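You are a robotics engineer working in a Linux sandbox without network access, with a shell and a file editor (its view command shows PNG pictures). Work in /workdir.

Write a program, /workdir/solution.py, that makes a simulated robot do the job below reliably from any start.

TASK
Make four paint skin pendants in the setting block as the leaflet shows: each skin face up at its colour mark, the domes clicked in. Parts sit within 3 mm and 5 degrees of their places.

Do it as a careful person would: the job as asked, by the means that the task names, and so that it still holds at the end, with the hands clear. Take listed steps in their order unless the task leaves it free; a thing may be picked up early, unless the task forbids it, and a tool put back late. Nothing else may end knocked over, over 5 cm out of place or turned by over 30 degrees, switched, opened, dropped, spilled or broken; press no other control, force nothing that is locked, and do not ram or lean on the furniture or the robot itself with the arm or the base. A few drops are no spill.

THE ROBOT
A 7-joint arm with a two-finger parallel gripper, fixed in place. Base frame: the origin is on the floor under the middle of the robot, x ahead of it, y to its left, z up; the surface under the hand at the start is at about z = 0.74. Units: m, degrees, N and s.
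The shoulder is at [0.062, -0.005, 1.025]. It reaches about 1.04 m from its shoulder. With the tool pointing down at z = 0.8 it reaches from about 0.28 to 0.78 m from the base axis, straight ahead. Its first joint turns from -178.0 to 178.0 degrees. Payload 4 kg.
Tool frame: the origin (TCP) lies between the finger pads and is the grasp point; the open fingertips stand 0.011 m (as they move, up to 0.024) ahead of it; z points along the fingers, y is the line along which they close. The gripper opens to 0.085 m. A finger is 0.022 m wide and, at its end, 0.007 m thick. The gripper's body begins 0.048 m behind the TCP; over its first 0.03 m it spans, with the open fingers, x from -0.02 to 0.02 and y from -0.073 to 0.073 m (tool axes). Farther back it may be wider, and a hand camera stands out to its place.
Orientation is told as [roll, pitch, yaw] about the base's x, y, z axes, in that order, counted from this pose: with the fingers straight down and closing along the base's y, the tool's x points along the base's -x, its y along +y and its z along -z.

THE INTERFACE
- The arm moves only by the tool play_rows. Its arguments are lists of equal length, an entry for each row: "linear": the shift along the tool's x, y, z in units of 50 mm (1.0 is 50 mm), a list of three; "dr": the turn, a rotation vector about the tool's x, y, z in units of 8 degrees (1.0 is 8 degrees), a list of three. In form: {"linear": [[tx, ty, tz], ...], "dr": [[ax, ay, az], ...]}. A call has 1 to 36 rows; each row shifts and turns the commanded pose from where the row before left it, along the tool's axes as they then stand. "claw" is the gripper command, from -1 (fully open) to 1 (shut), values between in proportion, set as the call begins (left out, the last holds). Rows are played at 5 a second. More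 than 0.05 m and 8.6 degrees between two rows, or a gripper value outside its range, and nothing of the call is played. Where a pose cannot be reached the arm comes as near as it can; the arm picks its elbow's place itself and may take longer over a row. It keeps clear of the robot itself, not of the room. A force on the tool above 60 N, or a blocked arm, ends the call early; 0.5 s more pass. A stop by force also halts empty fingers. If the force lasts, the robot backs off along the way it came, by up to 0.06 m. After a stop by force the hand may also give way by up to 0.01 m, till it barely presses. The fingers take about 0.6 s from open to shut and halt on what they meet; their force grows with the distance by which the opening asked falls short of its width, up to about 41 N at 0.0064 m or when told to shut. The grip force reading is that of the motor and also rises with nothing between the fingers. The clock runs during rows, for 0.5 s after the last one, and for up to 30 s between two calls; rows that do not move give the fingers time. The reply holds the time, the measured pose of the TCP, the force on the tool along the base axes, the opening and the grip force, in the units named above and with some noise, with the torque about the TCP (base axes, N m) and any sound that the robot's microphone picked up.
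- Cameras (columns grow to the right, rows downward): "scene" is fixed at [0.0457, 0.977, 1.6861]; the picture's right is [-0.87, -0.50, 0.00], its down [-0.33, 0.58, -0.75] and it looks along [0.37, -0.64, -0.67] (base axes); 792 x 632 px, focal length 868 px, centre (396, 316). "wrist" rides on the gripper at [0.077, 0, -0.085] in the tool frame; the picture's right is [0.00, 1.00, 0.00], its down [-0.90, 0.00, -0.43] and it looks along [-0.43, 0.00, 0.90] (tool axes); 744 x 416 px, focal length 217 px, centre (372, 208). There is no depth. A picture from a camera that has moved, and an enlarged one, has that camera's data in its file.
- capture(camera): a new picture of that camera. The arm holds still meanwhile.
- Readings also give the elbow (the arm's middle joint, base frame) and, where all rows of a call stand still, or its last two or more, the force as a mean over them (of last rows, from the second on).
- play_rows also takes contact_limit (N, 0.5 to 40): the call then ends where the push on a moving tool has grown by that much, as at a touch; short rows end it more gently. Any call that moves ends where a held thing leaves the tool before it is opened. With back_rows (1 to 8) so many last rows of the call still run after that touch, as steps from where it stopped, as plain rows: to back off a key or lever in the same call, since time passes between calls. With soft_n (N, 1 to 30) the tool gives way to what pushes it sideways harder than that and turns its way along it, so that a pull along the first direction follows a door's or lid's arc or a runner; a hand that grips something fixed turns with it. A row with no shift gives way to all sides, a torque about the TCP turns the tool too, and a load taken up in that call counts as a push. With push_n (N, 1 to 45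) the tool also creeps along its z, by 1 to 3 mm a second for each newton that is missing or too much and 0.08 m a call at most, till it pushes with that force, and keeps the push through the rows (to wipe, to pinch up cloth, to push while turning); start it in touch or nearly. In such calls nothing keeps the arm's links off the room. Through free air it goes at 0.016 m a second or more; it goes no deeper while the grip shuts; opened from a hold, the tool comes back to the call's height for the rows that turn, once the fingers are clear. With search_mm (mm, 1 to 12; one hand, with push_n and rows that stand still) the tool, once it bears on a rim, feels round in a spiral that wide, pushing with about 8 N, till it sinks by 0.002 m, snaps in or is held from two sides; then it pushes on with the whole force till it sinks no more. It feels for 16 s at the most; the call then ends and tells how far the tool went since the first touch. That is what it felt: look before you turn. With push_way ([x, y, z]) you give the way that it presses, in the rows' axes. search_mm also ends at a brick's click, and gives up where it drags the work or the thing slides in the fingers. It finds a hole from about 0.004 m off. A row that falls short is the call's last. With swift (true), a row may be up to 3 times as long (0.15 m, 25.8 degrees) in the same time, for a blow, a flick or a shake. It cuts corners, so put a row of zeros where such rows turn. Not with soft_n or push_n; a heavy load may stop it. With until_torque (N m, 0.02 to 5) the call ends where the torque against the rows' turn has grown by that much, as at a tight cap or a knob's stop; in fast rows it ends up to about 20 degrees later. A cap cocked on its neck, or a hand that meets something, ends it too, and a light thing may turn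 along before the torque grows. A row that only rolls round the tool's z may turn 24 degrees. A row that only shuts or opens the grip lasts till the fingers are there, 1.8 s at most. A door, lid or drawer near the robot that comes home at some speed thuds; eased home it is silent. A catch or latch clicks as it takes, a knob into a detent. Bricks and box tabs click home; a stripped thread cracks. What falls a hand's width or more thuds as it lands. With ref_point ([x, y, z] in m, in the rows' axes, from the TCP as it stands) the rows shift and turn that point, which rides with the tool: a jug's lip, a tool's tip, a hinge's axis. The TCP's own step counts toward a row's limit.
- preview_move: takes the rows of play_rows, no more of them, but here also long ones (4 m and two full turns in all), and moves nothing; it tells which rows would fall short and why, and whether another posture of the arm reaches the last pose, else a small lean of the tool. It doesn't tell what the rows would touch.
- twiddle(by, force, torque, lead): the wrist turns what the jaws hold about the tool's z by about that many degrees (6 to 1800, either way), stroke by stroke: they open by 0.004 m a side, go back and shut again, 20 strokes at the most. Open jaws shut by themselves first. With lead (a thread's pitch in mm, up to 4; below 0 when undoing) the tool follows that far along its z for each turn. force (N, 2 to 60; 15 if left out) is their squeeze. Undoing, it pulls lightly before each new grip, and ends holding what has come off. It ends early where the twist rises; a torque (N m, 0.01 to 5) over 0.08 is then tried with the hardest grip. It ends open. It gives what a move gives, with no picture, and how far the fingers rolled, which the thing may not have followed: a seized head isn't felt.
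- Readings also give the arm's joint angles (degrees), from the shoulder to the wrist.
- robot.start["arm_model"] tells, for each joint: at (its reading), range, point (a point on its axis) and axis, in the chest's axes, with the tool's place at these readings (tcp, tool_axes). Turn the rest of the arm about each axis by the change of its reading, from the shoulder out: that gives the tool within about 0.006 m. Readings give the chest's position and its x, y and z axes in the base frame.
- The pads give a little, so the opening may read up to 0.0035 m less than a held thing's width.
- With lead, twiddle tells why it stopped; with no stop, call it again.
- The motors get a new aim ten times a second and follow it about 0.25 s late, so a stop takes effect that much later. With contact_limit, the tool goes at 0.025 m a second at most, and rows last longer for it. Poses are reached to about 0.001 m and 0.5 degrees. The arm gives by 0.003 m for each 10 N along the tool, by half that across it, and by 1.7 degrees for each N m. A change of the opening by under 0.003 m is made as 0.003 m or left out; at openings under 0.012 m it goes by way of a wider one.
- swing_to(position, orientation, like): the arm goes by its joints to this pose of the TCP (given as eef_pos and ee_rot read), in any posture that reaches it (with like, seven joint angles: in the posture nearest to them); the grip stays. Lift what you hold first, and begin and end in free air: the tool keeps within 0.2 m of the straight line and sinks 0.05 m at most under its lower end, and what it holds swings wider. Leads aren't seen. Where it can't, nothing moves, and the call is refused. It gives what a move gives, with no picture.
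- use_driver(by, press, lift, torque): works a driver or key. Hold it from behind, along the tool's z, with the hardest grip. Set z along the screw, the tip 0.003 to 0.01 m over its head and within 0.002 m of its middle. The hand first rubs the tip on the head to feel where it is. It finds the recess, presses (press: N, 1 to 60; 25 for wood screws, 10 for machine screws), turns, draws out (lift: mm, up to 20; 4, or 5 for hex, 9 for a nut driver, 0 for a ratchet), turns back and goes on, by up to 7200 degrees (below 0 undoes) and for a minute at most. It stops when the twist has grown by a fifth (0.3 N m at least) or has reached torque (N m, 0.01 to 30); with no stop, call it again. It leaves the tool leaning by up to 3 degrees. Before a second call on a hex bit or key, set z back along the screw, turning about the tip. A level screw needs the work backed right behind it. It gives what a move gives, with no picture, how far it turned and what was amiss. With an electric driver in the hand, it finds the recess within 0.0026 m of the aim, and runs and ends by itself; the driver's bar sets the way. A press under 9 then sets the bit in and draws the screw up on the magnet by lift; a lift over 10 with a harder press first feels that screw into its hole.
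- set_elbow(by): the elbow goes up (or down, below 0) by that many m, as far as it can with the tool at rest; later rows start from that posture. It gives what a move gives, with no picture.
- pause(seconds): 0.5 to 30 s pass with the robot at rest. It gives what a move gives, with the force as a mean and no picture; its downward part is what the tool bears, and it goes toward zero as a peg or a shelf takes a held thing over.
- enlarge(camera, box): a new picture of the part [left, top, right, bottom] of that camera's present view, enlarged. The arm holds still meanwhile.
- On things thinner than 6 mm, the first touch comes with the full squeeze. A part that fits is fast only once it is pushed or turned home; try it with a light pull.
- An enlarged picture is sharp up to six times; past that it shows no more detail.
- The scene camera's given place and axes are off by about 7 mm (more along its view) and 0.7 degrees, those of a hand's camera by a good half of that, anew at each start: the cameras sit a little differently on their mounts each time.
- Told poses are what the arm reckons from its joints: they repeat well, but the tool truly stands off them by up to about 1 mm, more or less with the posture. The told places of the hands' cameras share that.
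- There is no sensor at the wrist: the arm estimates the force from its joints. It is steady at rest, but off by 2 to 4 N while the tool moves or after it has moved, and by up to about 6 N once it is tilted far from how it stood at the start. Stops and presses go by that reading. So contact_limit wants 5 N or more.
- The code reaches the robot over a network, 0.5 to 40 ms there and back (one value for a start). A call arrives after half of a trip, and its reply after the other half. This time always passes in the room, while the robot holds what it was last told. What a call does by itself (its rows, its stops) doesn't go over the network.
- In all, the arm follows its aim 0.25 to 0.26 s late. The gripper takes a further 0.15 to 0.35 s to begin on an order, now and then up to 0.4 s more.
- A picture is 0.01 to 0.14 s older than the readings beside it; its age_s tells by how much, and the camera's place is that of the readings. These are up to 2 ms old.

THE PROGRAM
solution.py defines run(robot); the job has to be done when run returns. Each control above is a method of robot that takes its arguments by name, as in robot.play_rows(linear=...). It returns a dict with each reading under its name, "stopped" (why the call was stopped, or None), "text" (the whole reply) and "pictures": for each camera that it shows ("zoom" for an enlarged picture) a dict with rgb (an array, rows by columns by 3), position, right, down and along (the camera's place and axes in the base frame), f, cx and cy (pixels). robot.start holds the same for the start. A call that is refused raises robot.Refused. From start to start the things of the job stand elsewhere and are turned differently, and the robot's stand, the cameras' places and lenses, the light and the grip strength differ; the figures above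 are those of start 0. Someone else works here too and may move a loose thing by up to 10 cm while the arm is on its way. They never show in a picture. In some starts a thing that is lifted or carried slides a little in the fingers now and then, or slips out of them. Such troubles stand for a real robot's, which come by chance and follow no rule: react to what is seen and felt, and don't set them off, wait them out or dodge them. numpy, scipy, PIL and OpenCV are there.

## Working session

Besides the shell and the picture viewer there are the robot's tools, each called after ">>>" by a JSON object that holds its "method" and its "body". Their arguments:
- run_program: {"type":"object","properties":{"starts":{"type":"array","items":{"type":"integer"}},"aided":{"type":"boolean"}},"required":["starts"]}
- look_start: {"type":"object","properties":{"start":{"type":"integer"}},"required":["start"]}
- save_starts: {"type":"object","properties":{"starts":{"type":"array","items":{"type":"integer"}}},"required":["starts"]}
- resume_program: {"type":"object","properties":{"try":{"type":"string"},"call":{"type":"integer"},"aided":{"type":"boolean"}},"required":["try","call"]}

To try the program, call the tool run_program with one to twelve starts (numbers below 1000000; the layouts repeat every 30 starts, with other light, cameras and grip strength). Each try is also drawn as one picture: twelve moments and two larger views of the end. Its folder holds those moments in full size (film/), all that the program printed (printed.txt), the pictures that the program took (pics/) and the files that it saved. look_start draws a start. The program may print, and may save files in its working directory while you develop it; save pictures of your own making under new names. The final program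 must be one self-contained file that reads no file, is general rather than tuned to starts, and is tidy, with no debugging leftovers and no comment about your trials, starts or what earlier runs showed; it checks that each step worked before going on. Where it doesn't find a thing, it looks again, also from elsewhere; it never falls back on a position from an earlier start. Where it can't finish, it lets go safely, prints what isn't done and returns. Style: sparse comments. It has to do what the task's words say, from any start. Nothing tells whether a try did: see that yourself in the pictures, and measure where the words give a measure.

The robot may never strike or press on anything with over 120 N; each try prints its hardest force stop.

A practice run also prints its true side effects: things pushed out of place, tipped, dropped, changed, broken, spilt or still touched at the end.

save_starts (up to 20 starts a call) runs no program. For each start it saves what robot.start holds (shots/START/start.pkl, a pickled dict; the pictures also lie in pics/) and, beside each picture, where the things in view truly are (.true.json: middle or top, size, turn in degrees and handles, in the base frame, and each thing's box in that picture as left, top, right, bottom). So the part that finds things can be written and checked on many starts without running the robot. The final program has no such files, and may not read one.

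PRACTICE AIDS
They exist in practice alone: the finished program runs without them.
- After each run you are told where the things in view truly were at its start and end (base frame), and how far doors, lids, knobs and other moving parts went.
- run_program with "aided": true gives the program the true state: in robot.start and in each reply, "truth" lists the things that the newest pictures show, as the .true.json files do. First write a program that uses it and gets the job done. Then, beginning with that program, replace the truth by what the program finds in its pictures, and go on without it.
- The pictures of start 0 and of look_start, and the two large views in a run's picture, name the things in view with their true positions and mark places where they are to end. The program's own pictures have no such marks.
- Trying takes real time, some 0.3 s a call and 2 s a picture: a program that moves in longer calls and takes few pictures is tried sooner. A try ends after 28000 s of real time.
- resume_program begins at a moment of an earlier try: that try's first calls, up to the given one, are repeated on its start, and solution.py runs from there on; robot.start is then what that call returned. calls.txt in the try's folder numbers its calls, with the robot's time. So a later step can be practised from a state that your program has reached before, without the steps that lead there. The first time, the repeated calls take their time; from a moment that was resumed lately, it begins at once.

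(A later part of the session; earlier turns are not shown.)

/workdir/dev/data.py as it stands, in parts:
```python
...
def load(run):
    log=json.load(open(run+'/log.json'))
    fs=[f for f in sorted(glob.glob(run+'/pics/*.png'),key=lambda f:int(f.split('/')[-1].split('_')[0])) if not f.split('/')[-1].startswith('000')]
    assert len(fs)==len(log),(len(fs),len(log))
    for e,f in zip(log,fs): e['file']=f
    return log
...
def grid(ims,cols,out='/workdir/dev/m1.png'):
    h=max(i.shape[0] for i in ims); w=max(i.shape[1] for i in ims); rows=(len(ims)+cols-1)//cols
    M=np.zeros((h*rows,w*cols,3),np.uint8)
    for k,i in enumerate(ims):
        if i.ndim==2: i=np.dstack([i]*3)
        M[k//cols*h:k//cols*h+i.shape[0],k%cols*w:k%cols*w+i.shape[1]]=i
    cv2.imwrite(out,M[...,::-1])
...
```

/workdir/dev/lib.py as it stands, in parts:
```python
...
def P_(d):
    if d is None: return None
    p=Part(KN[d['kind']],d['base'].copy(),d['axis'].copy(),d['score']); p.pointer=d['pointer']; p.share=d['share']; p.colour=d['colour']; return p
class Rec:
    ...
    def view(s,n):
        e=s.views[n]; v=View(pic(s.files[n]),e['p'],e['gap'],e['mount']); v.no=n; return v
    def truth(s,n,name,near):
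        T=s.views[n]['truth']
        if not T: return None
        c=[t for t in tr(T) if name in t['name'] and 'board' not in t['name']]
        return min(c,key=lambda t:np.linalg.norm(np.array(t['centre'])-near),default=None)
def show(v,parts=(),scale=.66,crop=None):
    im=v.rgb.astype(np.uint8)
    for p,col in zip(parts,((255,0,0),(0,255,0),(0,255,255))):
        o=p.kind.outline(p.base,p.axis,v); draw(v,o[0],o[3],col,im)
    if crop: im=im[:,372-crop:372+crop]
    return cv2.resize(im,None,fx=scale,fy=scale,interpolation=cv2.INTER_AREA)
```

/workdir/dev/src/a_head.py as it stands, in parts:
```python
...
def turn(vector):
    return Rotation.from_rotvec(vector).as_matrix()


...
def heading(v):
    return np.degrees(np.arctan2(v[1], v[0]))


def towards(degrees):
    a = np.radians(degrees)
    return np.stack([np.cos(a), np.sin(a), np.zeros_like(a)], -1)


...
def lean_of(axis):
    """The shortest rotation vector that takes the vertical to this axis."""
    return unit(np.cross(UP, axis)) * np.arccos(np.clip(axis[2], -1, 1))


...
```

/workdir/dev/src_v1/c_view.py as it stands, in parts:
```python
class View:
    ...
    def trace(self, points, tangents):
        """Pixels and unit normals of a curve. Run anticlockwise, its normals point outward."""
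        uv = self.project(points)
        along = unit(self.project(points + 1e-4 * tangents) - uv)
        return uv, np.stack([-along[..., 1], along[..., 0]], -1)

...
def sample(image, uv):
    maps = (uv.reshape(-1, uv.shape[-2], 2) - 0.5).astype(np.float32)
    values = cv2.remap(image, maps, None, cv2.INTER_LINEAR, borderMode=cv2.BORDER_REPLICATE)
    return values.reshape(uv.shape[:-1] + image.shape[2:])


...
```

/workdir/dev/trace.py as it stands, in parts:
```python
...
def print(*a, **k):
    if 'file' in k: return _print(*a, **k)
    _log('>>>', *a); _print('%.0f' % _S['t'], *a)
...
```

View /workdir/start0/pics/000_scene.png

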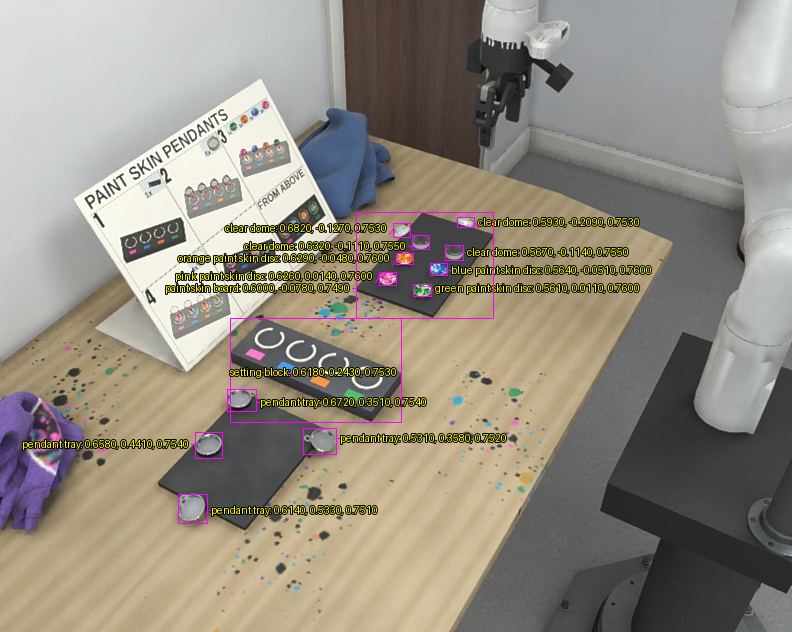

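```bash
cd /workdir/dev; cat lib.py ed.py t17.py t18.py; ls ../runs; cat last.sh; nproc; free -g
```

```text
import sys; sys.path.insert(0,'/workdir/dev')
from data import *
import pickle,time
for _f in sorted(glob.glob('/workdir/dev/src/*.py')): exec(compile(open(_f).read(),_f,'exec'))
np.set_printoptions(linewidth=200,suppress=True,precision=2)
def mkview(e,mount=np.zeros(6)): return View(pic(e),np.array(e['p']),e['gap'],mount)
def tr(T): return T['things'] if isinstance(T,dict) else T
RUNS=sorted(glob.glob('/workdir/runs/01[01]_*'))
def draw(v,uv,w=None,col=(255,0,0),im=None):
    im=v.rgb.astype(np.uint8) if im is None else im
    for i,p in enumerate(uv):
        if w is None or w[i]>0: cv2.circle(im,tuple(np.round((p-.5)*8).astype(int).tolist()),8,col,-1,cv2.LINE_AA,3)
    return im
KN={k.name:k for k in KINDS}
def P_(d):
    if d is None: return None
    p=Part(KN[d['kind']],d['base'].copy(),d['axis'].copy(),d['score']); p.pointer=d['pointer']; p.share=d['share']; p.colour=d['colour']; return p
class Rec:
    def __init__(s,run):
        s.run=run if run.startswith('/') else '/workdir/runs/'+run
        d=pickle.load(open(s.run+'/rec.pkl','rb')); s.rec=d['rec']; s.views=d['views']; s.files=picfiles(s.run)
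    def view(s,n):
        e=s.views[n]; v=View(pic(s.files[n]),e['p'],e['gap'],e['mount']); v.no=n; return v
    def truth(s,n,name,near):
        T=s.views[n]['truth']
        if not T: return None
        c=[t for t in tr(T) if name in t['name'] and 'board' not in t['name']]
        return min(c,key=lambda t:np.linalg.norm(np.array(t['centre'])-near),default=None)
def show(v,parts=(),scale=.66,crop=None):
    im=v.rgb.astype(np.uint8)
    for p,col in zip(parts,((255,0,0),(0,255,0),(0,255,255))):
        o=p.kind.outline(p.base,p.axis,v); draw(v,o[0],o[3],col,im)
    if crop: im=im[:,372-crop:372+crop]
    return cv2.resize(im,None,fx=scale,fy=scale,interpolation=cv2.INTER_AREA)
def sub(fn,a,b,cnt=1):
    s=open(fn).read(); assert a in s,(fn,a); open(fn,'w').write(s.replace(a,b,cnt))
def span(fn,a,b,new):
    s=open(fn).read(); i=s.index(a); j=len(s) if b is None else s.index(b,i+1); open(fn,'w').write(s[:i]+new+s[j:])
from lib import *
import sys
for run in sys.argv[1:]:
    R=Rec(run); print(run); last=None; line=''
    for e in R.rec:
        if e['who']=='pick':
            if line: print(line)
            line='%s #%d '%(e['part']['kind'],e['views'][0])
        if e['who']=='check_held' and e['views'][0]!=last:
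            last=n=e['views'][0]; v=R.views[n]; d=json.load(open(R.files[n][:-4]+'.json'))
            rot=np.array([d['right'],d['down'],d['along']]).T@CAMERA_AXES.T
            t=R.truth(n,e['part']['kind'],v['p']+rot[:,2]*.023)
            if t is None: line+=' None'; continue
            q=(np.array(t['centre'])-v['p'])@rot*1e3
            line+=' (%.0f %.0f %.0f t%.0f)'%(*q,t['tilt']-tilt_of(-rot[:,2]))
    print(line)
from lib import *
ims=[]
for run in ('015_start0','015_start38'):
    R=Rec(run); E=np.array(pickle.load(open(R.run+'/rec.pkl','rb'))['err']); print('err sd',E[:,1:].std(0),'mean',E[:,1:].mean(0),'max',abs(E[:,1:]).max(0), 'lag1',[round(np.corrcoef(E[1:,k],E[:-1,k])[0,1],2) for k in range(1,7)])
    es=[e for e in R.rec if e['who']=='review']
    for e in es[4:]:
        t=P_(e['result']); V=[R.view(k) for k in e['views']]
        c=[face_colour(v,t.base+TRAY.wall*UP,UP,8*MM) for v in V]
        print(e['views'][-1],' '.join('%4.0f %.2f |'%(np.angle(x,deg=True),abs(x)) for x in c))
    e=es[-1]
    for k in e['views']: ims.append(show(R.view(k),[P_(e['result'])],.8,240))
grid(ims,3)
003_start1
004_start1
005_start1
006_start0
007_start1
008_start1
009_start1
010_start0
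010_start19
010_start26
011_start38
011_start42
011_start50
011_start53
011_start54
011_start57
012_start0
013_start0
013_start38
013_start53
014_start38
015_start0
015_start38
016_start38
ls -d /workdir/runs/* | tail -${1:-1}
2
               total        used        free      shared  buff/cache   available
Mem:               3           0           3           0           0           3
Swap:              0           0           0
```

```bash
cd /workdir/dev; cat data.py; cat > t19.py <<'E'
from lib import *
import sys
for run in ('015_start0','015_start38','013_start0','013_start53','013_start38'):
    R=Rec(run); print(run)
    es=[e for e in R.rec if e['who']=='check_held' and e['part']['kind']=='dome']
    for a,b in zip(es[::2],es[1::2]):
        pa,pb=P_(a['result']),P_(b['result']); p=P_(a['part'])
        print(a['views'][0],'kept %.2f %.2f'%(pa.score,pa.share),(pa.base-p.base)*1e3,'| slid %.2f %.2f'%(pb.score,pb.share),(pb.base-p.base)*1e3,'%.0f'%np.degrees(np.arccos(min(1,pb.axis@p.axis))), 'z %.3f'%p.base[2])
E
python t19.py
```

```text
import json,glob,numpy as np,cv2
def load(run):
    log=json.load(open(run+'/log.json'))
    fs=[f for f in sorted(glob.glob(run+'/pics/*.png'),key=lambda f:int(f.split('/')[-1].split('_')[0])) if not f.split('/')[-1].startswith('000')]
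    assert len(fs)==len(log),(len(fs),len(log))
    for e,f in zip(log,fs): e['file']=f
    return log
def pic(e):
    f=e['file'] if isinstance(e,dict) else e
    d=json.load(open(f[:-4]+'.json'))
    for k in ('position','right','down','along'): d[k]=np.array(d[k])
    d['rgb']=cv2.imread(f)[...,::-1].copy()
    return d
def grid(ims,cols,out='/workdir/dev/m1.png'):
    h=max(i.shape[0] for i in ims); w=max(i.shape[1] for i in ims); rows=(len(ims)+cols-1)//cols
    M=np.zeros((h*rows,w*cols,3),np.uint8)
    for k,i in enumerate(ims):
        if i.ndim==2: i=np.dstack([i]*3)
        M[k//cols*h:k//cols*h+i.shape[0],k%cols*w:k%cols*w+i.shape[1]]=i
    cv2.imwrite(out,M[...,::-1])
def picfiles(run):
    calls=[int(l.split()[0]) for l in open(run+'/calls.txt') if l.split()[-1] in('enlarge','capture')]
    fs=[f for f in sorted(glob.glob(run+'/pics/*.png'),key=lambda f:int(f.split('/')[-1].split('_')[0])) if not f.split('/')[-1].startswith('000')]
    assert len(fs)==len(calls),(len(fs),len(calls))
    return dict(zip(calls,fs))
015_start0
515 kept 0.58 0.91 [ 0.24 -0.   -0.03] | slid 0.62 0.73 [ 1.84 -0.64  1.72] 6 z 0.799
520 kept 0.48 0.86 [-0.04  0.03  0.09] | slid 0.53 0.77 [ 0.33 -7.58 -7.09] 7 z 0.798
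549 kept 0.65 0.88 [0.02 0.03 0.03] | slid 0.67 0.87 [0.17 0.   0.29] 0 z 0.798
554 kept 0.48 0.87 [-0.03  0.02  0.03] | slid 0.55 0.69 [ 0.09 -4.65 -4.35] 4 z 0.798
557 kept 0.52 0.87 [-0.01 -0.1  -0.26] | slid 0.61 0.78 [ 0.44 -7.8  -7.4 ] 7 z 0.810
560 kept 0.49 0.91 [-0.06  0.02 -0.05] | slid 0.57 0.72 [ 0.31 -5.74 -5.31] 11 z 0.822
594 kept 0.64 0.79 [-1.26  1.32 -0.11] | slid 0.68 0.66 [-4.15  8.23 -6.98] 8 z 0.798
599 kept 0.53 0.69 [ 1.11 -0.42 -0.01] | slid 0.64 0.72 [ 0.35  4.5  -4.99] 5 z 0.797
602 kept 0.58 0.67 [ 0.84 -0.62 -0.17] | slid 0.63 0.65 [-0.28  7.8  -6.44] 44 z 0.809
630 kept 0.69 0.85 [ 0.22 -0.01  0.08] | slid 0.74 0.77 [-4.63 -0.4  -2.87] 1 z 0.799
654 kept 0.62 0.86 [ 0.23 -0.02  0.  ] | slid 0.63 0.62 [-3.35  0.9  -0.9 ] 43 z 0.797
659 kept 0.53 0.88 [-0.05 -0.07 -0.  ] | slid 0.57 0.90 [-0.08  0.03  0.24] 1 z 0.798
744 kept 0.60 0.87 [ 0.26 -0.09  0.02] | slid 0.69 0.66 [-2.81  2.1  -4.55] 18 z 0.798
747 kept 0.61 0.87 [ 0.3  -0.11  0.  ] | slid 0.70 0.62 [-2.    0.37 -3.09] 19 z 0.810
750 kept 0.62 0.87 [ 0.28 -0.11 -0.  ] | slid 0.71 0.69 [-5.07  2.68 -6.73] 24 z 0.821
753 kept 0.64 0.86 [ 0.29 -0.1  -0.01] | slid 0.70 0.84 [ 0.98  0.01 -0.15] 6 z 0.834
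758 kept 0.54 0.89 [-0.05  0.04  0.  ] | slid 0.60 0.77 [ 0.22 -2.87 -3.12] 0 z 0.799
015_start38
540 kept 0.68 0.86 [-0.52  0.2   0.15] | slid 0.71 0.87 [-0.81  0.36 -0.86] 1 z 0.799
545 kept 0.64 0.84 [ 0.02 -0.09  0.04] | slid 0.69 0.79 [-0.4   0.33 -0.61] 5 z 0.799
572 kept 0.65 0.91 [-0.24  0.14 -0.01] | slid 0.70 0.80 [-5.77  0.87 -3.54] 42 z 0.799
577 kept 0.60 0.90 [-0.02 -0.11  0.02] | slid 0.64 0.86 [-0.46 -0.52 -2.08] 4 z 0.799
604 kept 0.87 0.93 [ 0.28  0.01 -0.09] | slid 0.90 1.00 [-0.26 -0.01 -0.3 ] 3 z 0.799
628 kept 0.64 0.91 [-0.17  0.06  0.  ] | slid 0.69 0.74 [-7.06  2.13 -6.71] 43 z 0.799
633 kept 0.64 0.86 [0.03 0.01 0.1 ] | slid 0.68 0.81 [-1.18 -0.49 -1.02] 1 z 0.798
013_start0
562 kept 0.58 0.86 [ 0.06  0.05 -0.03] | slid 0.61 0.86 [-0.27  0.11 -0.54] 0 z 0.798
569 kept 0.48 0.86 [-0.04  0.01  0.02] | slid 0.66 0.88 [-0.13 11.43 11.11] 33 z 0.783
574 kept 0.64 0.74 [-0.4  -1.41  0.12] | slid 0.79 0.76 [-0.48 -1.41 -4.12] 20 z 0.791
579 kept 0.24 0.67 [ 0.09  0.19 -0.07] | slid 0.80 0.85 [-1.63  8.6   0.35] 11 z 0.784
584 kept 0.51 0.69 [-1.85  3.29 -0.12] | slid 0.81 0.82 [-1.76  4.73 -1.01] 6 z 0.786
589 kept 0.40 0.71 [-0.52  4.71 -0.15] | slid 0.74 0.86 [-0.58  3.27 -0.84] 17 z 0.784
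727 kept 0.63 0.76 [-0.63  1.27  0.17] | slid 0.78 0.80 [-1.62  4.6  -5.5 ] 19 z 0.798
751 kept 0.58 0.86 [-0.18 -0.06  0.01] | slid 0.59 0.90 [-0.34 -0.15 -0.12] 1 z 0.798
758 kept 0.42 0.91 [-0.04  0.02  0.03] | slid 0.63 0.71 [-0.78  4.83 -4.96] 21 z 0.784
763 kept 0.59 0.66 [-1.85  3.49  0.11] | slid 0.68 0.74 [-1.08  4.55  7.82] 11 z 0.783
768 kept 0.63 0.80 [-1.17  3.77 -0.14] | slid 0.71 0.72 [-1.27  3.98  0.88] 8 z 0.784
918 kept 0.65 0.86 [ 0.21 -0.02 -0.13] | slid 0.67 0.76 [ 0.45  0.35 -0.94] 5 z 0.799
925 kept 0.56 0.96 [-0.04  0.05  0.03] | slid 0.67 0.85 [-0.87 10.51  9.78] 28 z 0.784
930 kept 0.77 0.57 [-1.27  1.39  0.03] | slid 0.80 0.84 [-1.13  3.25 -0.99] 17 z 0.787
935 kept 0.57 0.56 [-1.54  1.74 -0.09] | slid 0.84 0.77 [-0.64  4.55 -2.78] 13 z 0.786
940 kept 0.38 0.52 [-0.37  1.4  -0.  ] | slid 0.75 0.76 [-0.3   3.76 -4.92] 5 z 0.783
945 kept 0.59 0.75 [-0.17  2.17  0.03] | slid 0.77 0.86 [-0.16  0.67 -0.77] 16 z 0.784
1225 kept 0.73 0.95 [0.54 0.16 0.07] | slid 0.77 0.85 [-0.04  0.14 -0.37] 5 z 0.799
1255 kept 0.49 0.79 [-0.02 -0.41 -0.08] | slid 0.66 0.71 [-2.14  9.46 -2.7 ] 8 z 0.802
1279 kept 0.55 0.93 [ 0.3  -0.17 -0.04] | slid 0.62 0.76 [-6.34  3.61 -5.92] 45 z 0.798
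1286 kept 0.53 0.96 [-0.03  0.03  0.01] | slid 0.60 0.88 [-0.03  0.24  0.09] 1 z 0.782
013_start53
1005 kept 0.76 0.90 [ 0.28  0.06 -0.  ] | slid 0.78 0.86 [ 0.77  0.13 -0.46] 4 z 0.803
1012 kept 0.56 0.90 [ 0.02 -0.    0.  ] | slid 0.64 0.83 [-0.29  0.83  0.99] 4 z 0.784
1062 kept 0.65 0.88 [-0.25  0.07 -0.01] | slid 0.67 0.88 [-0.31  0.02 -0.42] 1 z 0.798
1069 kept 0.54 0.91 [0.01 0.01 0.03] | slid 0.65 0.73 [-1.12  4.51 -6.13] 20 z 0.783
1074 kept 0.60 0.55 [-0.3   0.66 -0.3 ] | slid 0.74 0.74 [-0.17  5.27  7.05] 3 z 0.784
1079 kept 0.47 0.70 [-1.07  2.92 -0.02] | slid 0.77 0.81 [-1.19  4.14  2.17] 6 z 0.784
1084 kept 0.24 0.57 [-0.43  1.05  0.02] | slid 0.68 0.69 [-0.69  5.27 -5.6 ] 10 z 0.784
2433 kept 0.84 0.89 [ 0.19 -1.43 -0.49] | slid 0.91 0.96 [ 0.09 -0.68 -0.78] 3 z 0.798
2457 kept 0.66 0.97 [ 0.46 -0.09 -0.02] | slid 0.68 0.76 [ 2.93 -0.16  3.68] 9 z 0.798
2464 kept 0.53 0.91 [0.06 0.03 0.01] | slid 0.61 0.69 [-0.37  4.76 -5.13] 15 z 0.783
2469 kept 0.42 0.71 [-2.28  3.7   0.03] | slid 0.79 0.88 [-2.5   6.39  6.49] 3 z 0.784
2474 kept 0.24 0.55 [-2.09  2.47 -0.19] | slid 0.72 0.77 [-2.55  5.17 -1.23] 2 z 0.784
2479 kept 0.45 0.81 [-2.71  4.85  0.17] | slid 0.75 0.69 [-2.85  4.9  -4.86] 14 z 0.784
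013_start38
795 kept 0.68 0.86 [-0.36  0.09  0.11] | slid 0.71 0.79 [-0.11  0.22 -0.27] 4 z 0.798
802 kept 0.61 0.47 [-1.65  1.35 -0.05] | slid 0.75 0.77 [-2.47 -0.9  -4.33] 6 z 0.789
```

```bash
cd /workdir/dev; cat > t20.py <<'E'
from lib import *
ims=[]
for run,ns in (('015_start0',(520,554,594,599,744,747)),):
    R=Rec(run)
    es=[e for e in R.rec if e['who']=='check_held' and e['part']['kind']=='dome']
    for a,b in zip(es[::2],es[1::2]):
        if a['views'][0] in ns:
            v=R.view(a['views'][0]); ims.append(show(v,[P_(a['result']),P_(b['result'])],1,260))
grid(ims,3)
E
python t20.py
```

```text
(no output)
```

View /workdir/dev/m1.png

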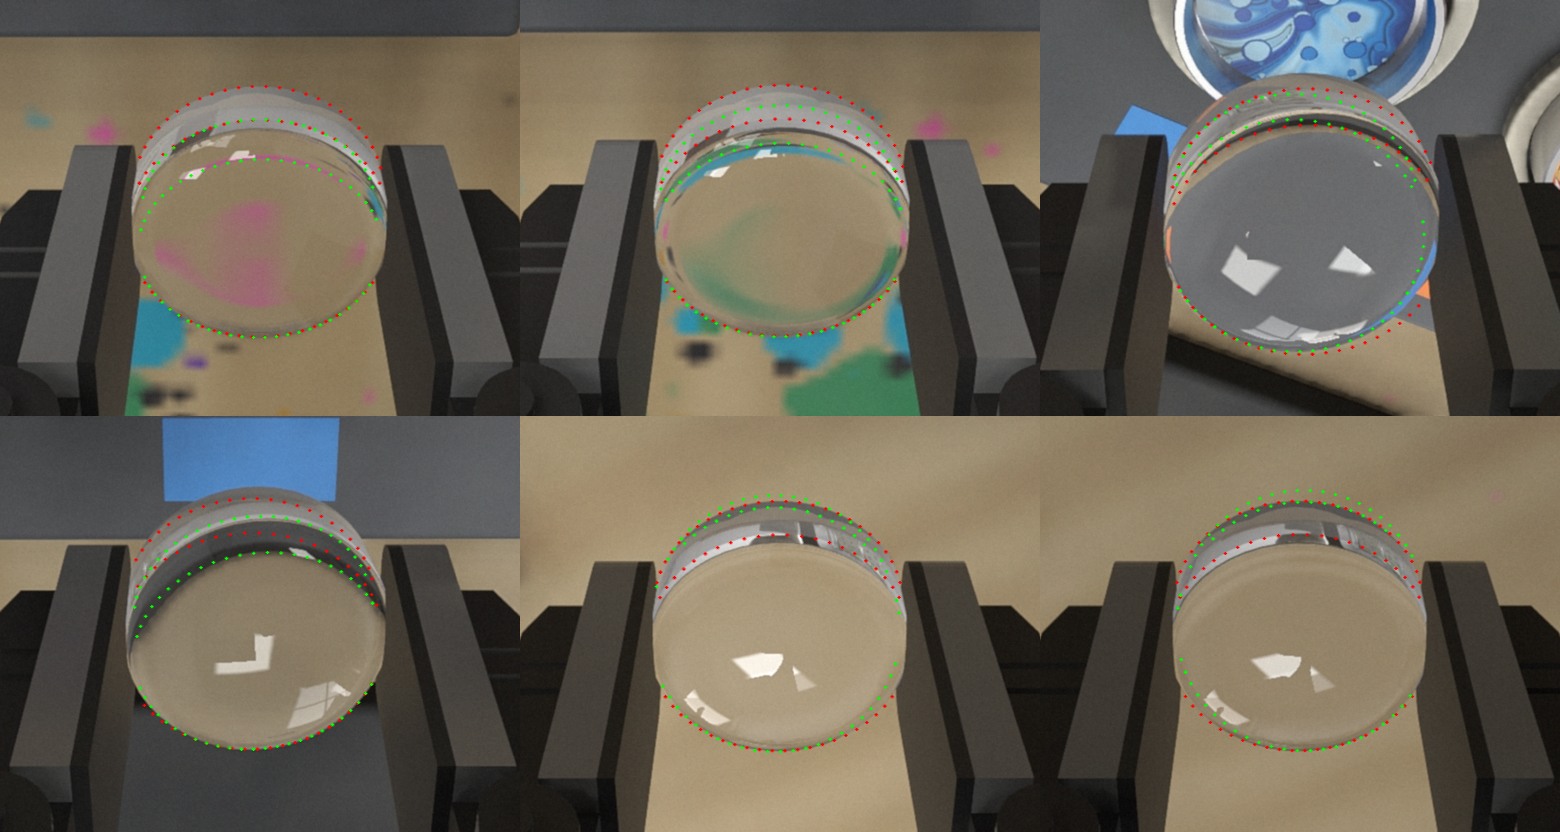

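```bash
cd /workdir/dev; cat > t21.py <<'E'
from lib import *
# mean radial edge response for circles (radius, height) round good dome poses
sets={'hand':[], 'pick':[], 'ident':[]}
for run in ('015_start0','015_start38','013_start0','013_start53','013_start38'):
    R=Rec(run)
    es=[e for e in R.rec if e['who']=='check_held' and e['part']['kind']=='dome'][::2]
    for e in es:
        p=P_(e['result'])
        if p.share>0.84 and p.base[2]>0.795 and np.linalg.norm(p.base-e['part']['base'])<0.6*MM: sets['hand'].append((R.view(e['views'][0]),p))
    for e in R.rec:
        if e['who']=='pick' and e['part']['kind']=='dome' and e['result']['share']>.8: sets['pick'].append((R.view(e['views'][0]),P_(e['result'])))
ims=[]
rs=np.arange(12,17,.1)*MM; hs=np.arange(-2,14,.1)*MM
for name in ('hand','pick'):
  for side in (1,-1):
    acc=np.zeros((len(hs),len(rs)))
    for v,p in sets[name]:
        U=turn(lean_of(p.axis)); eye=(v.eye-p.base)@U; a0=heading(eye)+(0 if side>0 else 180)
        ang=a0+np.arange(-70,71,5.0)
        loc=rs[None,:,None,None]*towards(ang)[None,None]+hs[:,None,None,None]*UP
        uv,n=v.trace(p.base+loc@U.T,np.broadcast_to(towards(ang+90)@U.T,loc.shape))
        st=np.abs(sample(v.smooth,uv+n)-sample(v.smooth,uv-n)).max(-1)
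        acc+=(st/(st+10)).mean(-1)/len(sets[name])
    k=np.unravel_index(acc.argmax(),acc.shape); print(name,side,len(sets[name]),'max r %.1f h %.1f %.2f'%(rs[k[1]]*1e3,hs[k[0]]*1e3,acc.max()))
    pk=np.nonzero((acc==ndimage.maximum_filter(acc,9)))
    print('   ',[(round(rs[c]*1e3,1),round(hs[r]*1e3,1),round(acc[r,c],2)) for r,c in zip(*pk)])
    ims.append(cv2.applyColorMap(cv2.resize((acc/0.7*255).clip(0,255).astype(np.uint8)[::-1],None,fx=4,fy=4),cv2.COLORMAP_JET)[...,::-1])
grid(ims,4)
R=Rec('015_start0'); print(R.truth(515,'dome',np.array([.6,0,.8])))
E
python t21.py
```

```text
hand 1 29 max r 15.3 h 0.2 0.74
    [(np.float64(13.0), np.float64(-2.0), np.float64(0.35)), (np.float64(13.6), np.float64(-1.0), np.float64(0.34)), (np.float64(12.4), np.float64(-0.4), np.float64(0.4)), (np.float64(15.3), np.float64(0.2), np.float64(0.74)), (np.float64(13.1), np.float64(0.8), np.float64(0.4)), (np.float64(13.5), np.float64(1.4), np.float64(0.4)), (np.float64(14.2), np.float64(2.5), np.float64(0.4)), (np.float64(14.5), np.float64(3.0), np.float64(0.4)), (np.float64(15.5), np.float64(4.6), np.float64(0.49)), (np.float64(14.7), np.float64(6.4), np.float64(0.6)), (np.float64(16.9), np.float64(7.4), np.float64(0.41)), (np.float64(15.3), np.float64(7.5), np.float64(0.63)), (np.float64(15.1), np.float64(8.8), np.float64(0.73)), (np.float64(12.3), np.float64(9.1), np.float64(0.22)), (np.float64(12.4), np.float64(11.1), np.float64(0.22)), (np.float64(13.1), np.float64(12.5), np.float64(0.21))]
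hand -1 29 max r 15.1 h 8.1 0.63
    [(np.float64(12.5), np.float64(-2.0), np.float64(0.15)), (np.float64(14.1), np.float64(-2.0), np.float64(0.13)), (np.float64(14.8), np.float64(-2.0), np.float64(0.14)), (np.float64(14.1), np.float64(-1.2), np.float64(0.14)), (np.float64(12.5), np.float64(0.7), np.float64(0.13)), (np.float64(12.0), np.float64(1.4), np.float64(0.13)), (np.float64(16.7), np.float64(1.5), np.float64(0.26)), (np.float64(13.8), np.float64(5.1), np.float64(0.22)), (np.float64(16.1), np.float64(5.3), np.float64(0.43)), (np.float64(12.0), np.float64(7.5), np.float64(0.18)), (np.float64(15.1), np.float64(8.1), np.float64(0.63)), (np.float64(12.8), np.float64(9.2), np.float64(0.38)), (np.float64(16.9), np.float64(9.2), np.float64(0.14)), (np.float64(15.8), np.float64(9.6), np.float64(0.14)), (np.float64(16.9), np.float64(10.3), np.float64(0.14)), (np.float64(14.7), np.float64(11.3), np.float64(0.17)), (np.float64(16.9), np.float64(11.7), np.float64(0.15)), (np.float64(15.7), np.float64(13.0), np.float64(0.16)), (np.float64(16.9), np.float64(13.4), np.float64(0.14)), (np.float64(14.2), np.float64(13.6), np.float64(0.15)), (np.float64(14.8), np.float64(13.9), np.float64(0.16))]
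pick 1 19 max r 15.3 h 0.1 0.78
    [(np.float64(15.3), np.float64(0.1), np.float64(0.78)), (np.float64(15.5), np.float64(4.7), np.float64(0.34)), (np.float64(15.2), np.float64(7.4), np.float64(0.77)), (np.float64(12.2), np.float64(9.8), np.float64(0.15)), (np.float64(12.1), np.float64(11.3), np.float64(0.17)), (np.float64(12.8), np.float64(11.7), np.float64(0.17)), (np.float64(12.8), np.float64(12.9), np.float64(0.17))]
pick -1 19 max r 15.2 h 7.8 0.61
    [(np.float64(12.0), np.float64(-2.0), np.float64(0.19)), (np.float64(13.1), np.float64(-1.9), np.float64(0.22)), (np.float64(16.5), np.float64(-1.9), np.float64(0.27)), (np.float64(12.7), np.float64(-1.3), np.float64(0.22)), (np.float64(14.0), np.float64(-1.1), np.float64(0.17)), (np.float64(14.1), np.float64(-0.6), np.float64(0.17)), (np.float64(16.2), np.float64(0.5), np.float64(0.29)), (np.float64(16.1), np.float64(1.2), np.float64(0.29)), (np.float64(13.1), np.float64(3.3), np.float64(0.15)), (np.float64(16.2), np.float64(4.9), np.float64(0.49)), (np.float64(13.8), np.float64(5.3), np.float64(0.24)), (np.float64(13.6), np.float64(5.8), np.float64(0.24)), (np.float64(15.2), np.float64(7.8), np.float64(0.61)), (np.float64(13.4), np.float64(8.1), np.float64(0.37)), (np.float64(16.9), np.float64(8.2), np.float64(0.09)), (np.float64(16.3), np.float64(9.2), np.float64(0.09)), (np.float64(12.6), np.float64(9.4), np.float64(0.36)), (np.float64(12.0), np.float64(10.2), np.float64(0.35)), (np.float64(16.3), np.float64(10.8), np.float64(0.09)), (np.float64(16.2), np.float64(12.2), np.float64(0.09)), (np.float64(16.6), np.float64(13.4), np.float64(0.09)), (np.float64(16.0), np.float64(13.9), np.float64(0.09))]
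{'name': 'clear dome', 'centre': [0.632, -0.111, 0.805], 'size': [0.03, 0.03, 0.013], 'yaw': -87.0, 'tilt': 0, 'foot_top_z': [0.799, 0.812]}
```

View /workdir/dev/m1.png

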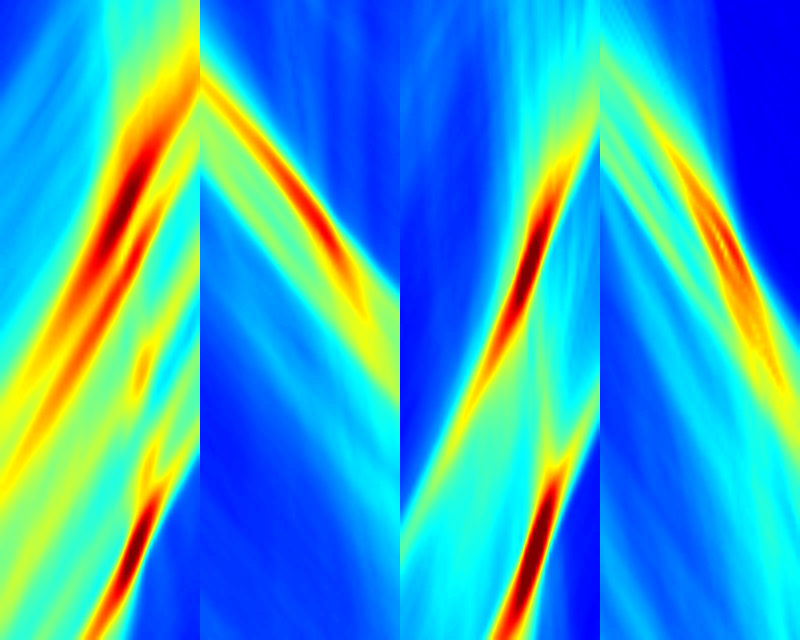

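```bash
cd /workdir/dev; grep -n -v "check_held [a-z]" ../runs/015_start38/trace.txt | sed -n '/left the tool/,$p' | cut -c1-190 | awk 'NR>=38 && NR<=100'; python - <<'E'
import pickle,numpy as np
np.set_printoptions(precision=1,suppress=True,linewidth=200)
for r in ('015_start0','015_start38'):
    E=np.array(pickle.load(open('/workdir/runs/'+r+'/rec.pkl','rb'))['err'])
    print(r); print(E[np.linalg.norm(E[:,1:4],axis=1)>1.8][:25])
E
```

```text
107: 407.0 #375    ! stopped in row 16:  [562.9 279.1 797.5] [0.8, 1.7, 0.2] 0.0289
108: 408.0 #376 let_go at [562.9 278.8 775.8] spin -4 lean 0.1
109: 414.0 #382 see_block True nest 0 [563.3 278.8 764.6] yaw -64.4
110: 420.3 #391   review tray [563.4 278.5 764.6] tilt 0.1 sc 0.79 sh 0.92  d [ 0.2 -0.2  0. ] dt 0.1
111: 420.3 #391 review loop -0.5
112: 420.3 #391 askew None
113: 420.3 #391 take_step =========== 0 [2, 1, 1, 1]
114: 420.3 #391 plan_grip skin lean 0 slant 0 spin -1 h -2.0
115: 425.1 #395   pick skin [556.5 -64.4 759.5] tilt 0.1 sc 0.59 sh 0.97 hue -146 0.50 d [ 0.1 -0.  -0.1] dt 0.1
119: 435.3 #404 see_block True nest 1 [588.1 226.5 764.3] yaw -64.5
120: 435.3 #405   bring tray [589.1 227.1 764.2] tilt 0.1 sc 0.73 sh 0.87  d [ 0.9  0.6 -0. ] dt 0.1
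124: 435.3 #406 bring seat [589.1 227.1 767.4]
125: 440.2 #408    ! stopped in row 15:  [588.7 227.  797.3] [-0.6, 0.1, 1.8] 0.0289
126: 441.2 #409 let_go at [588.9 226.9 775.7] spin 2 lean 0.1
127: 447.5 #415 see_block True nest 1 [588.4 226.6 764.6] yaw -64.4
128: 453.8 #424   review tray [589.4 227.1 764.5] tilt 0.1 sc 0.81 sh 0.97  d [ 1.   0.5 -0.1] dt 0.1
129: 453.8 #424 review loop 0.4
130: 453.8 #424 askew None
131: 453.8 #424 take_step =========== 1 [2, 2, 1, 1]
132: 453.8 #424 plan_grip skin lean 0 slant 0 spin -2 h -2.0
133: 459.1 #428   pick skin [621.1 -57.4 759.5] tilt 0.2 sc 0.64 sh 1.00 hue 24 0.60 d [ 0.1  0.2 -0.1] dt 0.2
137: 466.7 #435    ! stopped in row 3: the held thing left the tool; the commanded pose is now the measured one  [600.7   5.7 825.1] [-0.4, -1.5, -0.1] 0.0258
138: 466.7 #435 >>> Pendant 3, skin: a skin slipped from the fingers.
139: 477.3 #448 identify [609.2 -31.6] -> skin [609.7 -32.2 749.6] tilt 0.2 sc 0.51 sh 1.00 hue 24 0.59
140: 477.3 #448 look_for 6 parts 0 spots
141: 477.3 #448 take_step =========== 2 [2, 2, 1, 1]
142: 477.3 #448 plan_grip skin lean 0 slant 0 spin -50 h 0.1
143: 482.9 #452   pick skin [609.5 -32.1 748.7] tilt 0.0 sc 0.62 sh 1.00 hue 24 0.59 d [-0.2  0.1  0. ] dt 0.0
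149: 494.9 #462    ! stopped in row 2: the held thing left the tool; the commanded pose is now the measured one  [592.7  -6.5 835.8] [0.8, -2.2, -0.5] 0.0258
150: 494.9 #462 >>> Pendant 3, skin: a skin slipped from the fingers.
151: 505.7 #475 identify [598.7 -26.1] -> skin [598.8 -26.3 749.6] tilt 0.1 sc 0.51 sh 0.98 hue 23 0.60
152: 505.7 #475 look_for 6 parts 0 spots
153: 505.7 #475 take_step =========== 2 [2, 2, 1, 1]
154: 505.7 #475 plan_grip skin lean 0 slant 0 spin -88 h 0.1
155: 512.9 #479   pick skin [598.6 -26.  748.7] tilt 0.1 sc 0.67 sh 1.00 hue 23 0.60 d [-0.2  0.3  0. ] dt 0.1
156: 519.7 #482 let_go at [600.2 -26.  748.7] spin -88 lean 0.3
157: 523.7 #484 >>> Pendant 3, skin: the fingers missed a skin.
158: 536.4 #497 identify [598.7 -26.1] -> skin [599.2 -26.  749.4] tilt 0.2 sc 0.50 sh 0.98 hue 24 0.59
159: 536.4 #497 look_for 6 parts 0 spots
160: 536.4 #497 take_step =========== 2 [2, 2, 1, 1]
161: 536.4 #497 plan_grip skin lean 0 slant 0 spin -0 h -2.0
162: 541.4 #501   pick skin [549.9  -3.  759.5] tilt 0.0 sc 0.57 sh 0.93 hue 141 0.38 d [ 0.1 -0.1 -0. ] dt 0.0
166: 551.3 #510 see_block True nest 3 [638.4 121.7 764.3] yaw -64.5
167: 551.3 #511   bring tray [639.  122.1 764.2] tilt 0.0 sc 0.76 sh 0.86  d [ 0.7  0.4 -0. ] dt 0.0
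171: 551.3 #512 bring seat [639.  122.1 767.4]
172: 556.8 #514    ! stopped in row 18:  [639.7 122.5 797.5] [0.0, -0.5, 1.1] 0.0289
173: 557.8 #515 let_go at [639.5 122.2 775.9] spin 13 lean 0.1
174: 563.6 #521 see_block True nest 3 [638.5 121.9 764.5] yaw -64.5
175: 569.9 #530   review tray [639.3 122.2 764.6] tilt 0.4 sc 0.79 sh 0.93  d [0.8 0.3 0.2] dt 0.4
176: 569.9 #530 review loop 0.0
177: 569.9 #530 askew None
178: 569.9 #530 take_step =========== 3 [2, 2, 1, 2]
179: 569.9 #530 plan_grip dome lean 0 slant 0 spin -1 h 3.4
180: 574.5 #534   pick dome [ 562.8 -127.1  748.7] tilt 0.1 sc 0.82 sh 0.96  d [-0.3  0.2  0. ] dt 0.1
184: 585.7 #543 see_block True nest 0 [563.4 278.9 764.4] yaw -64.4
185: 585.7 #544   bring tray [563.4 278.6 764.4] tilt 0.0 sc 0.75 sh 0.94  d [ 0.  -0.3  0. ] dt 0.0
189: 585.7 #545 bring seat [563.4 278.6 770.4]
190: 592.1 #547    ! stopped in row 22:  [564.2 278.6 797.4] [0.9, -1.4, 1.4] 0.0299
191: 593.1 #548 let_go at [564.  278.4 771.1] spin -4 lean 0.3
192: 595.5 #550 take_step =========== 0 [3, 2, 1, 2]
193: 602.7 #554    ! stopped in row 15:  [564.1 279.  807.6] [-0.7, -0.5, 0.6] 0.0
194: 606.9 #560    !  ['heard: snap'] [564.  279.3 806.1] [-6.0, -2.4, 18.4] 0.0
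195: 608.9 #562 take_step =========== 0 [4, 2, 1, 2]
015_start0
[[ 73.    0.1  -1.7   0.7   0.    0.   -0.2]
 [ 76.   -0.8   1.6  -1.   -0.1   0.   -0.1]
 [154.   -1.2   1.4   0.6   0.2  -0.1   0.1]
 [755.   -1.9   0.4   0.6   0.1  -0.2   0.1]
 [853.    0.5   1.9  -0.2  -0.    0.1   0.3]
 [856.    0.3  -2.    0.    0.1  -0.1   0.1]
 [876.    0.7  -2.4   1.    0.   -0.1   0.3]
 [900.   -1.   -1.5  -0.2   0.    0.2   0.3]
 [903.    0.8   2.4  -0.5   0.3  -0.    0.2]
 [912.   -2.   -1.3   0.2  -0.2   0.    0.1]
 [921.    0.   -2.1   0.    0.2  -0.1   0.5]
 [927.    2.1   0.8  -0.3   0.2  -0.1   0.4]
 [930.   -2.4   0.1   0.2   0.1   0.2   0.3]
 [937.    2.8  -1.   -0.4  -0.1  -0.1   0.3]
 [946.   -1.6   1.   -0.1   0.1   0.2   0. ]
 [949.    1.7   0.7  -0.3   0.2  -0.    0.3]
 [955.    1.2  -0.2  -1.4  -0.2   0.1   0.2]
 [958.   -2.1  -0.5   0.    0.1   0.1   0.2]
 [973.    2.1   1.6  -0.2  -0.   -0.2   0.4]
 [976.   -2.1  -1.3  -0.1   0.    0.1   0.1]
 [979.    2.    0.8  -0.2   0.3  -0.1   0.4]
 [982.   -2.8  -1.4  -0.1   0.   -0.2   0.1]
 [988.    2.1   2.9   0.5   0.1  -0.2   0. ]
 [991.   -1.2  -2.4   0.5   0.1   0.    0.2]
 [995.    0.7   1.7  -0.2   0.2  -0.1   0.1]]
015_start38
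[[ 708.    -0.8    2.    -0.5    0.1   -0.2   -0.2]
 [ 786.    -0.4    1.1    1.7   -0.1   -0.2    0.3]
 [ 804.    -0.8    1.2    1.1   -0.    -0.     0.2]
 [ 822.     1.6   -1.1   -0.7   -0.1   -0.1   -0.2]
 [ 825.    -2.     0.5    0.    -0.1   -0.3    0. ]
 [ 983.     0.2   -1.7   -1.5   -0.2   -0.     0. ]
 [ 989.     0.3    1.8    0.3    0.1   -0.2   -0. ]
 [1019.    -0.4    2.1    0.1    0.     0.     0.1]
 [1040.     1.7   -1.5   -1.1    0.    -0.1    0.1]
 [1052.     1.1    1.6    0.3   -0.1    0.     0.2]
 [1055.    -0.2   -1.8    0.3   -0.1    0.1   -0.1]
 [1067.    -1.6   -2.5   -0.1   -0.2   -0.1   -0.1]
 [1076.    -2.5   -0.3   -1.4   -0.1   -0.     0.4]
 [1079.     2.3    2.4    0.5    0.1    0.     0.5]
 [1082.     1.6   -1.     0.    -0.1   -0.3    0.3]
 [1085.    -5.7   -0.    -1.5   -0.4   -0.2    0.3]
 [1088.     3.3   -1.2    0.2   -0.1    0.2    0.3]
 [1091.     3.     0.     0.9   -0.1   -0.     0.3]
 [1094.    -4.3    1.    -2.    -0.2   -0.1    0.4]
 [1097.     2.9    2.     2.4    0.1   -0.2    0.4]
 [1100.     1.4   -1.3   -1.     0.1   -0.1    0.6]
 [1103.    -2.9   -1.3    0.4   -0.2   -0.2    0.4]
 [1106.    -2.4    0.6   -1.6   -0.1   -0.1    0.3]
 [1109.     4.2   -2.     1.2   -0.2   -0.3    0.3]
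 [1112.    -1.7   -0.8   -0.9    0.1   -0.1    0.3]]
```

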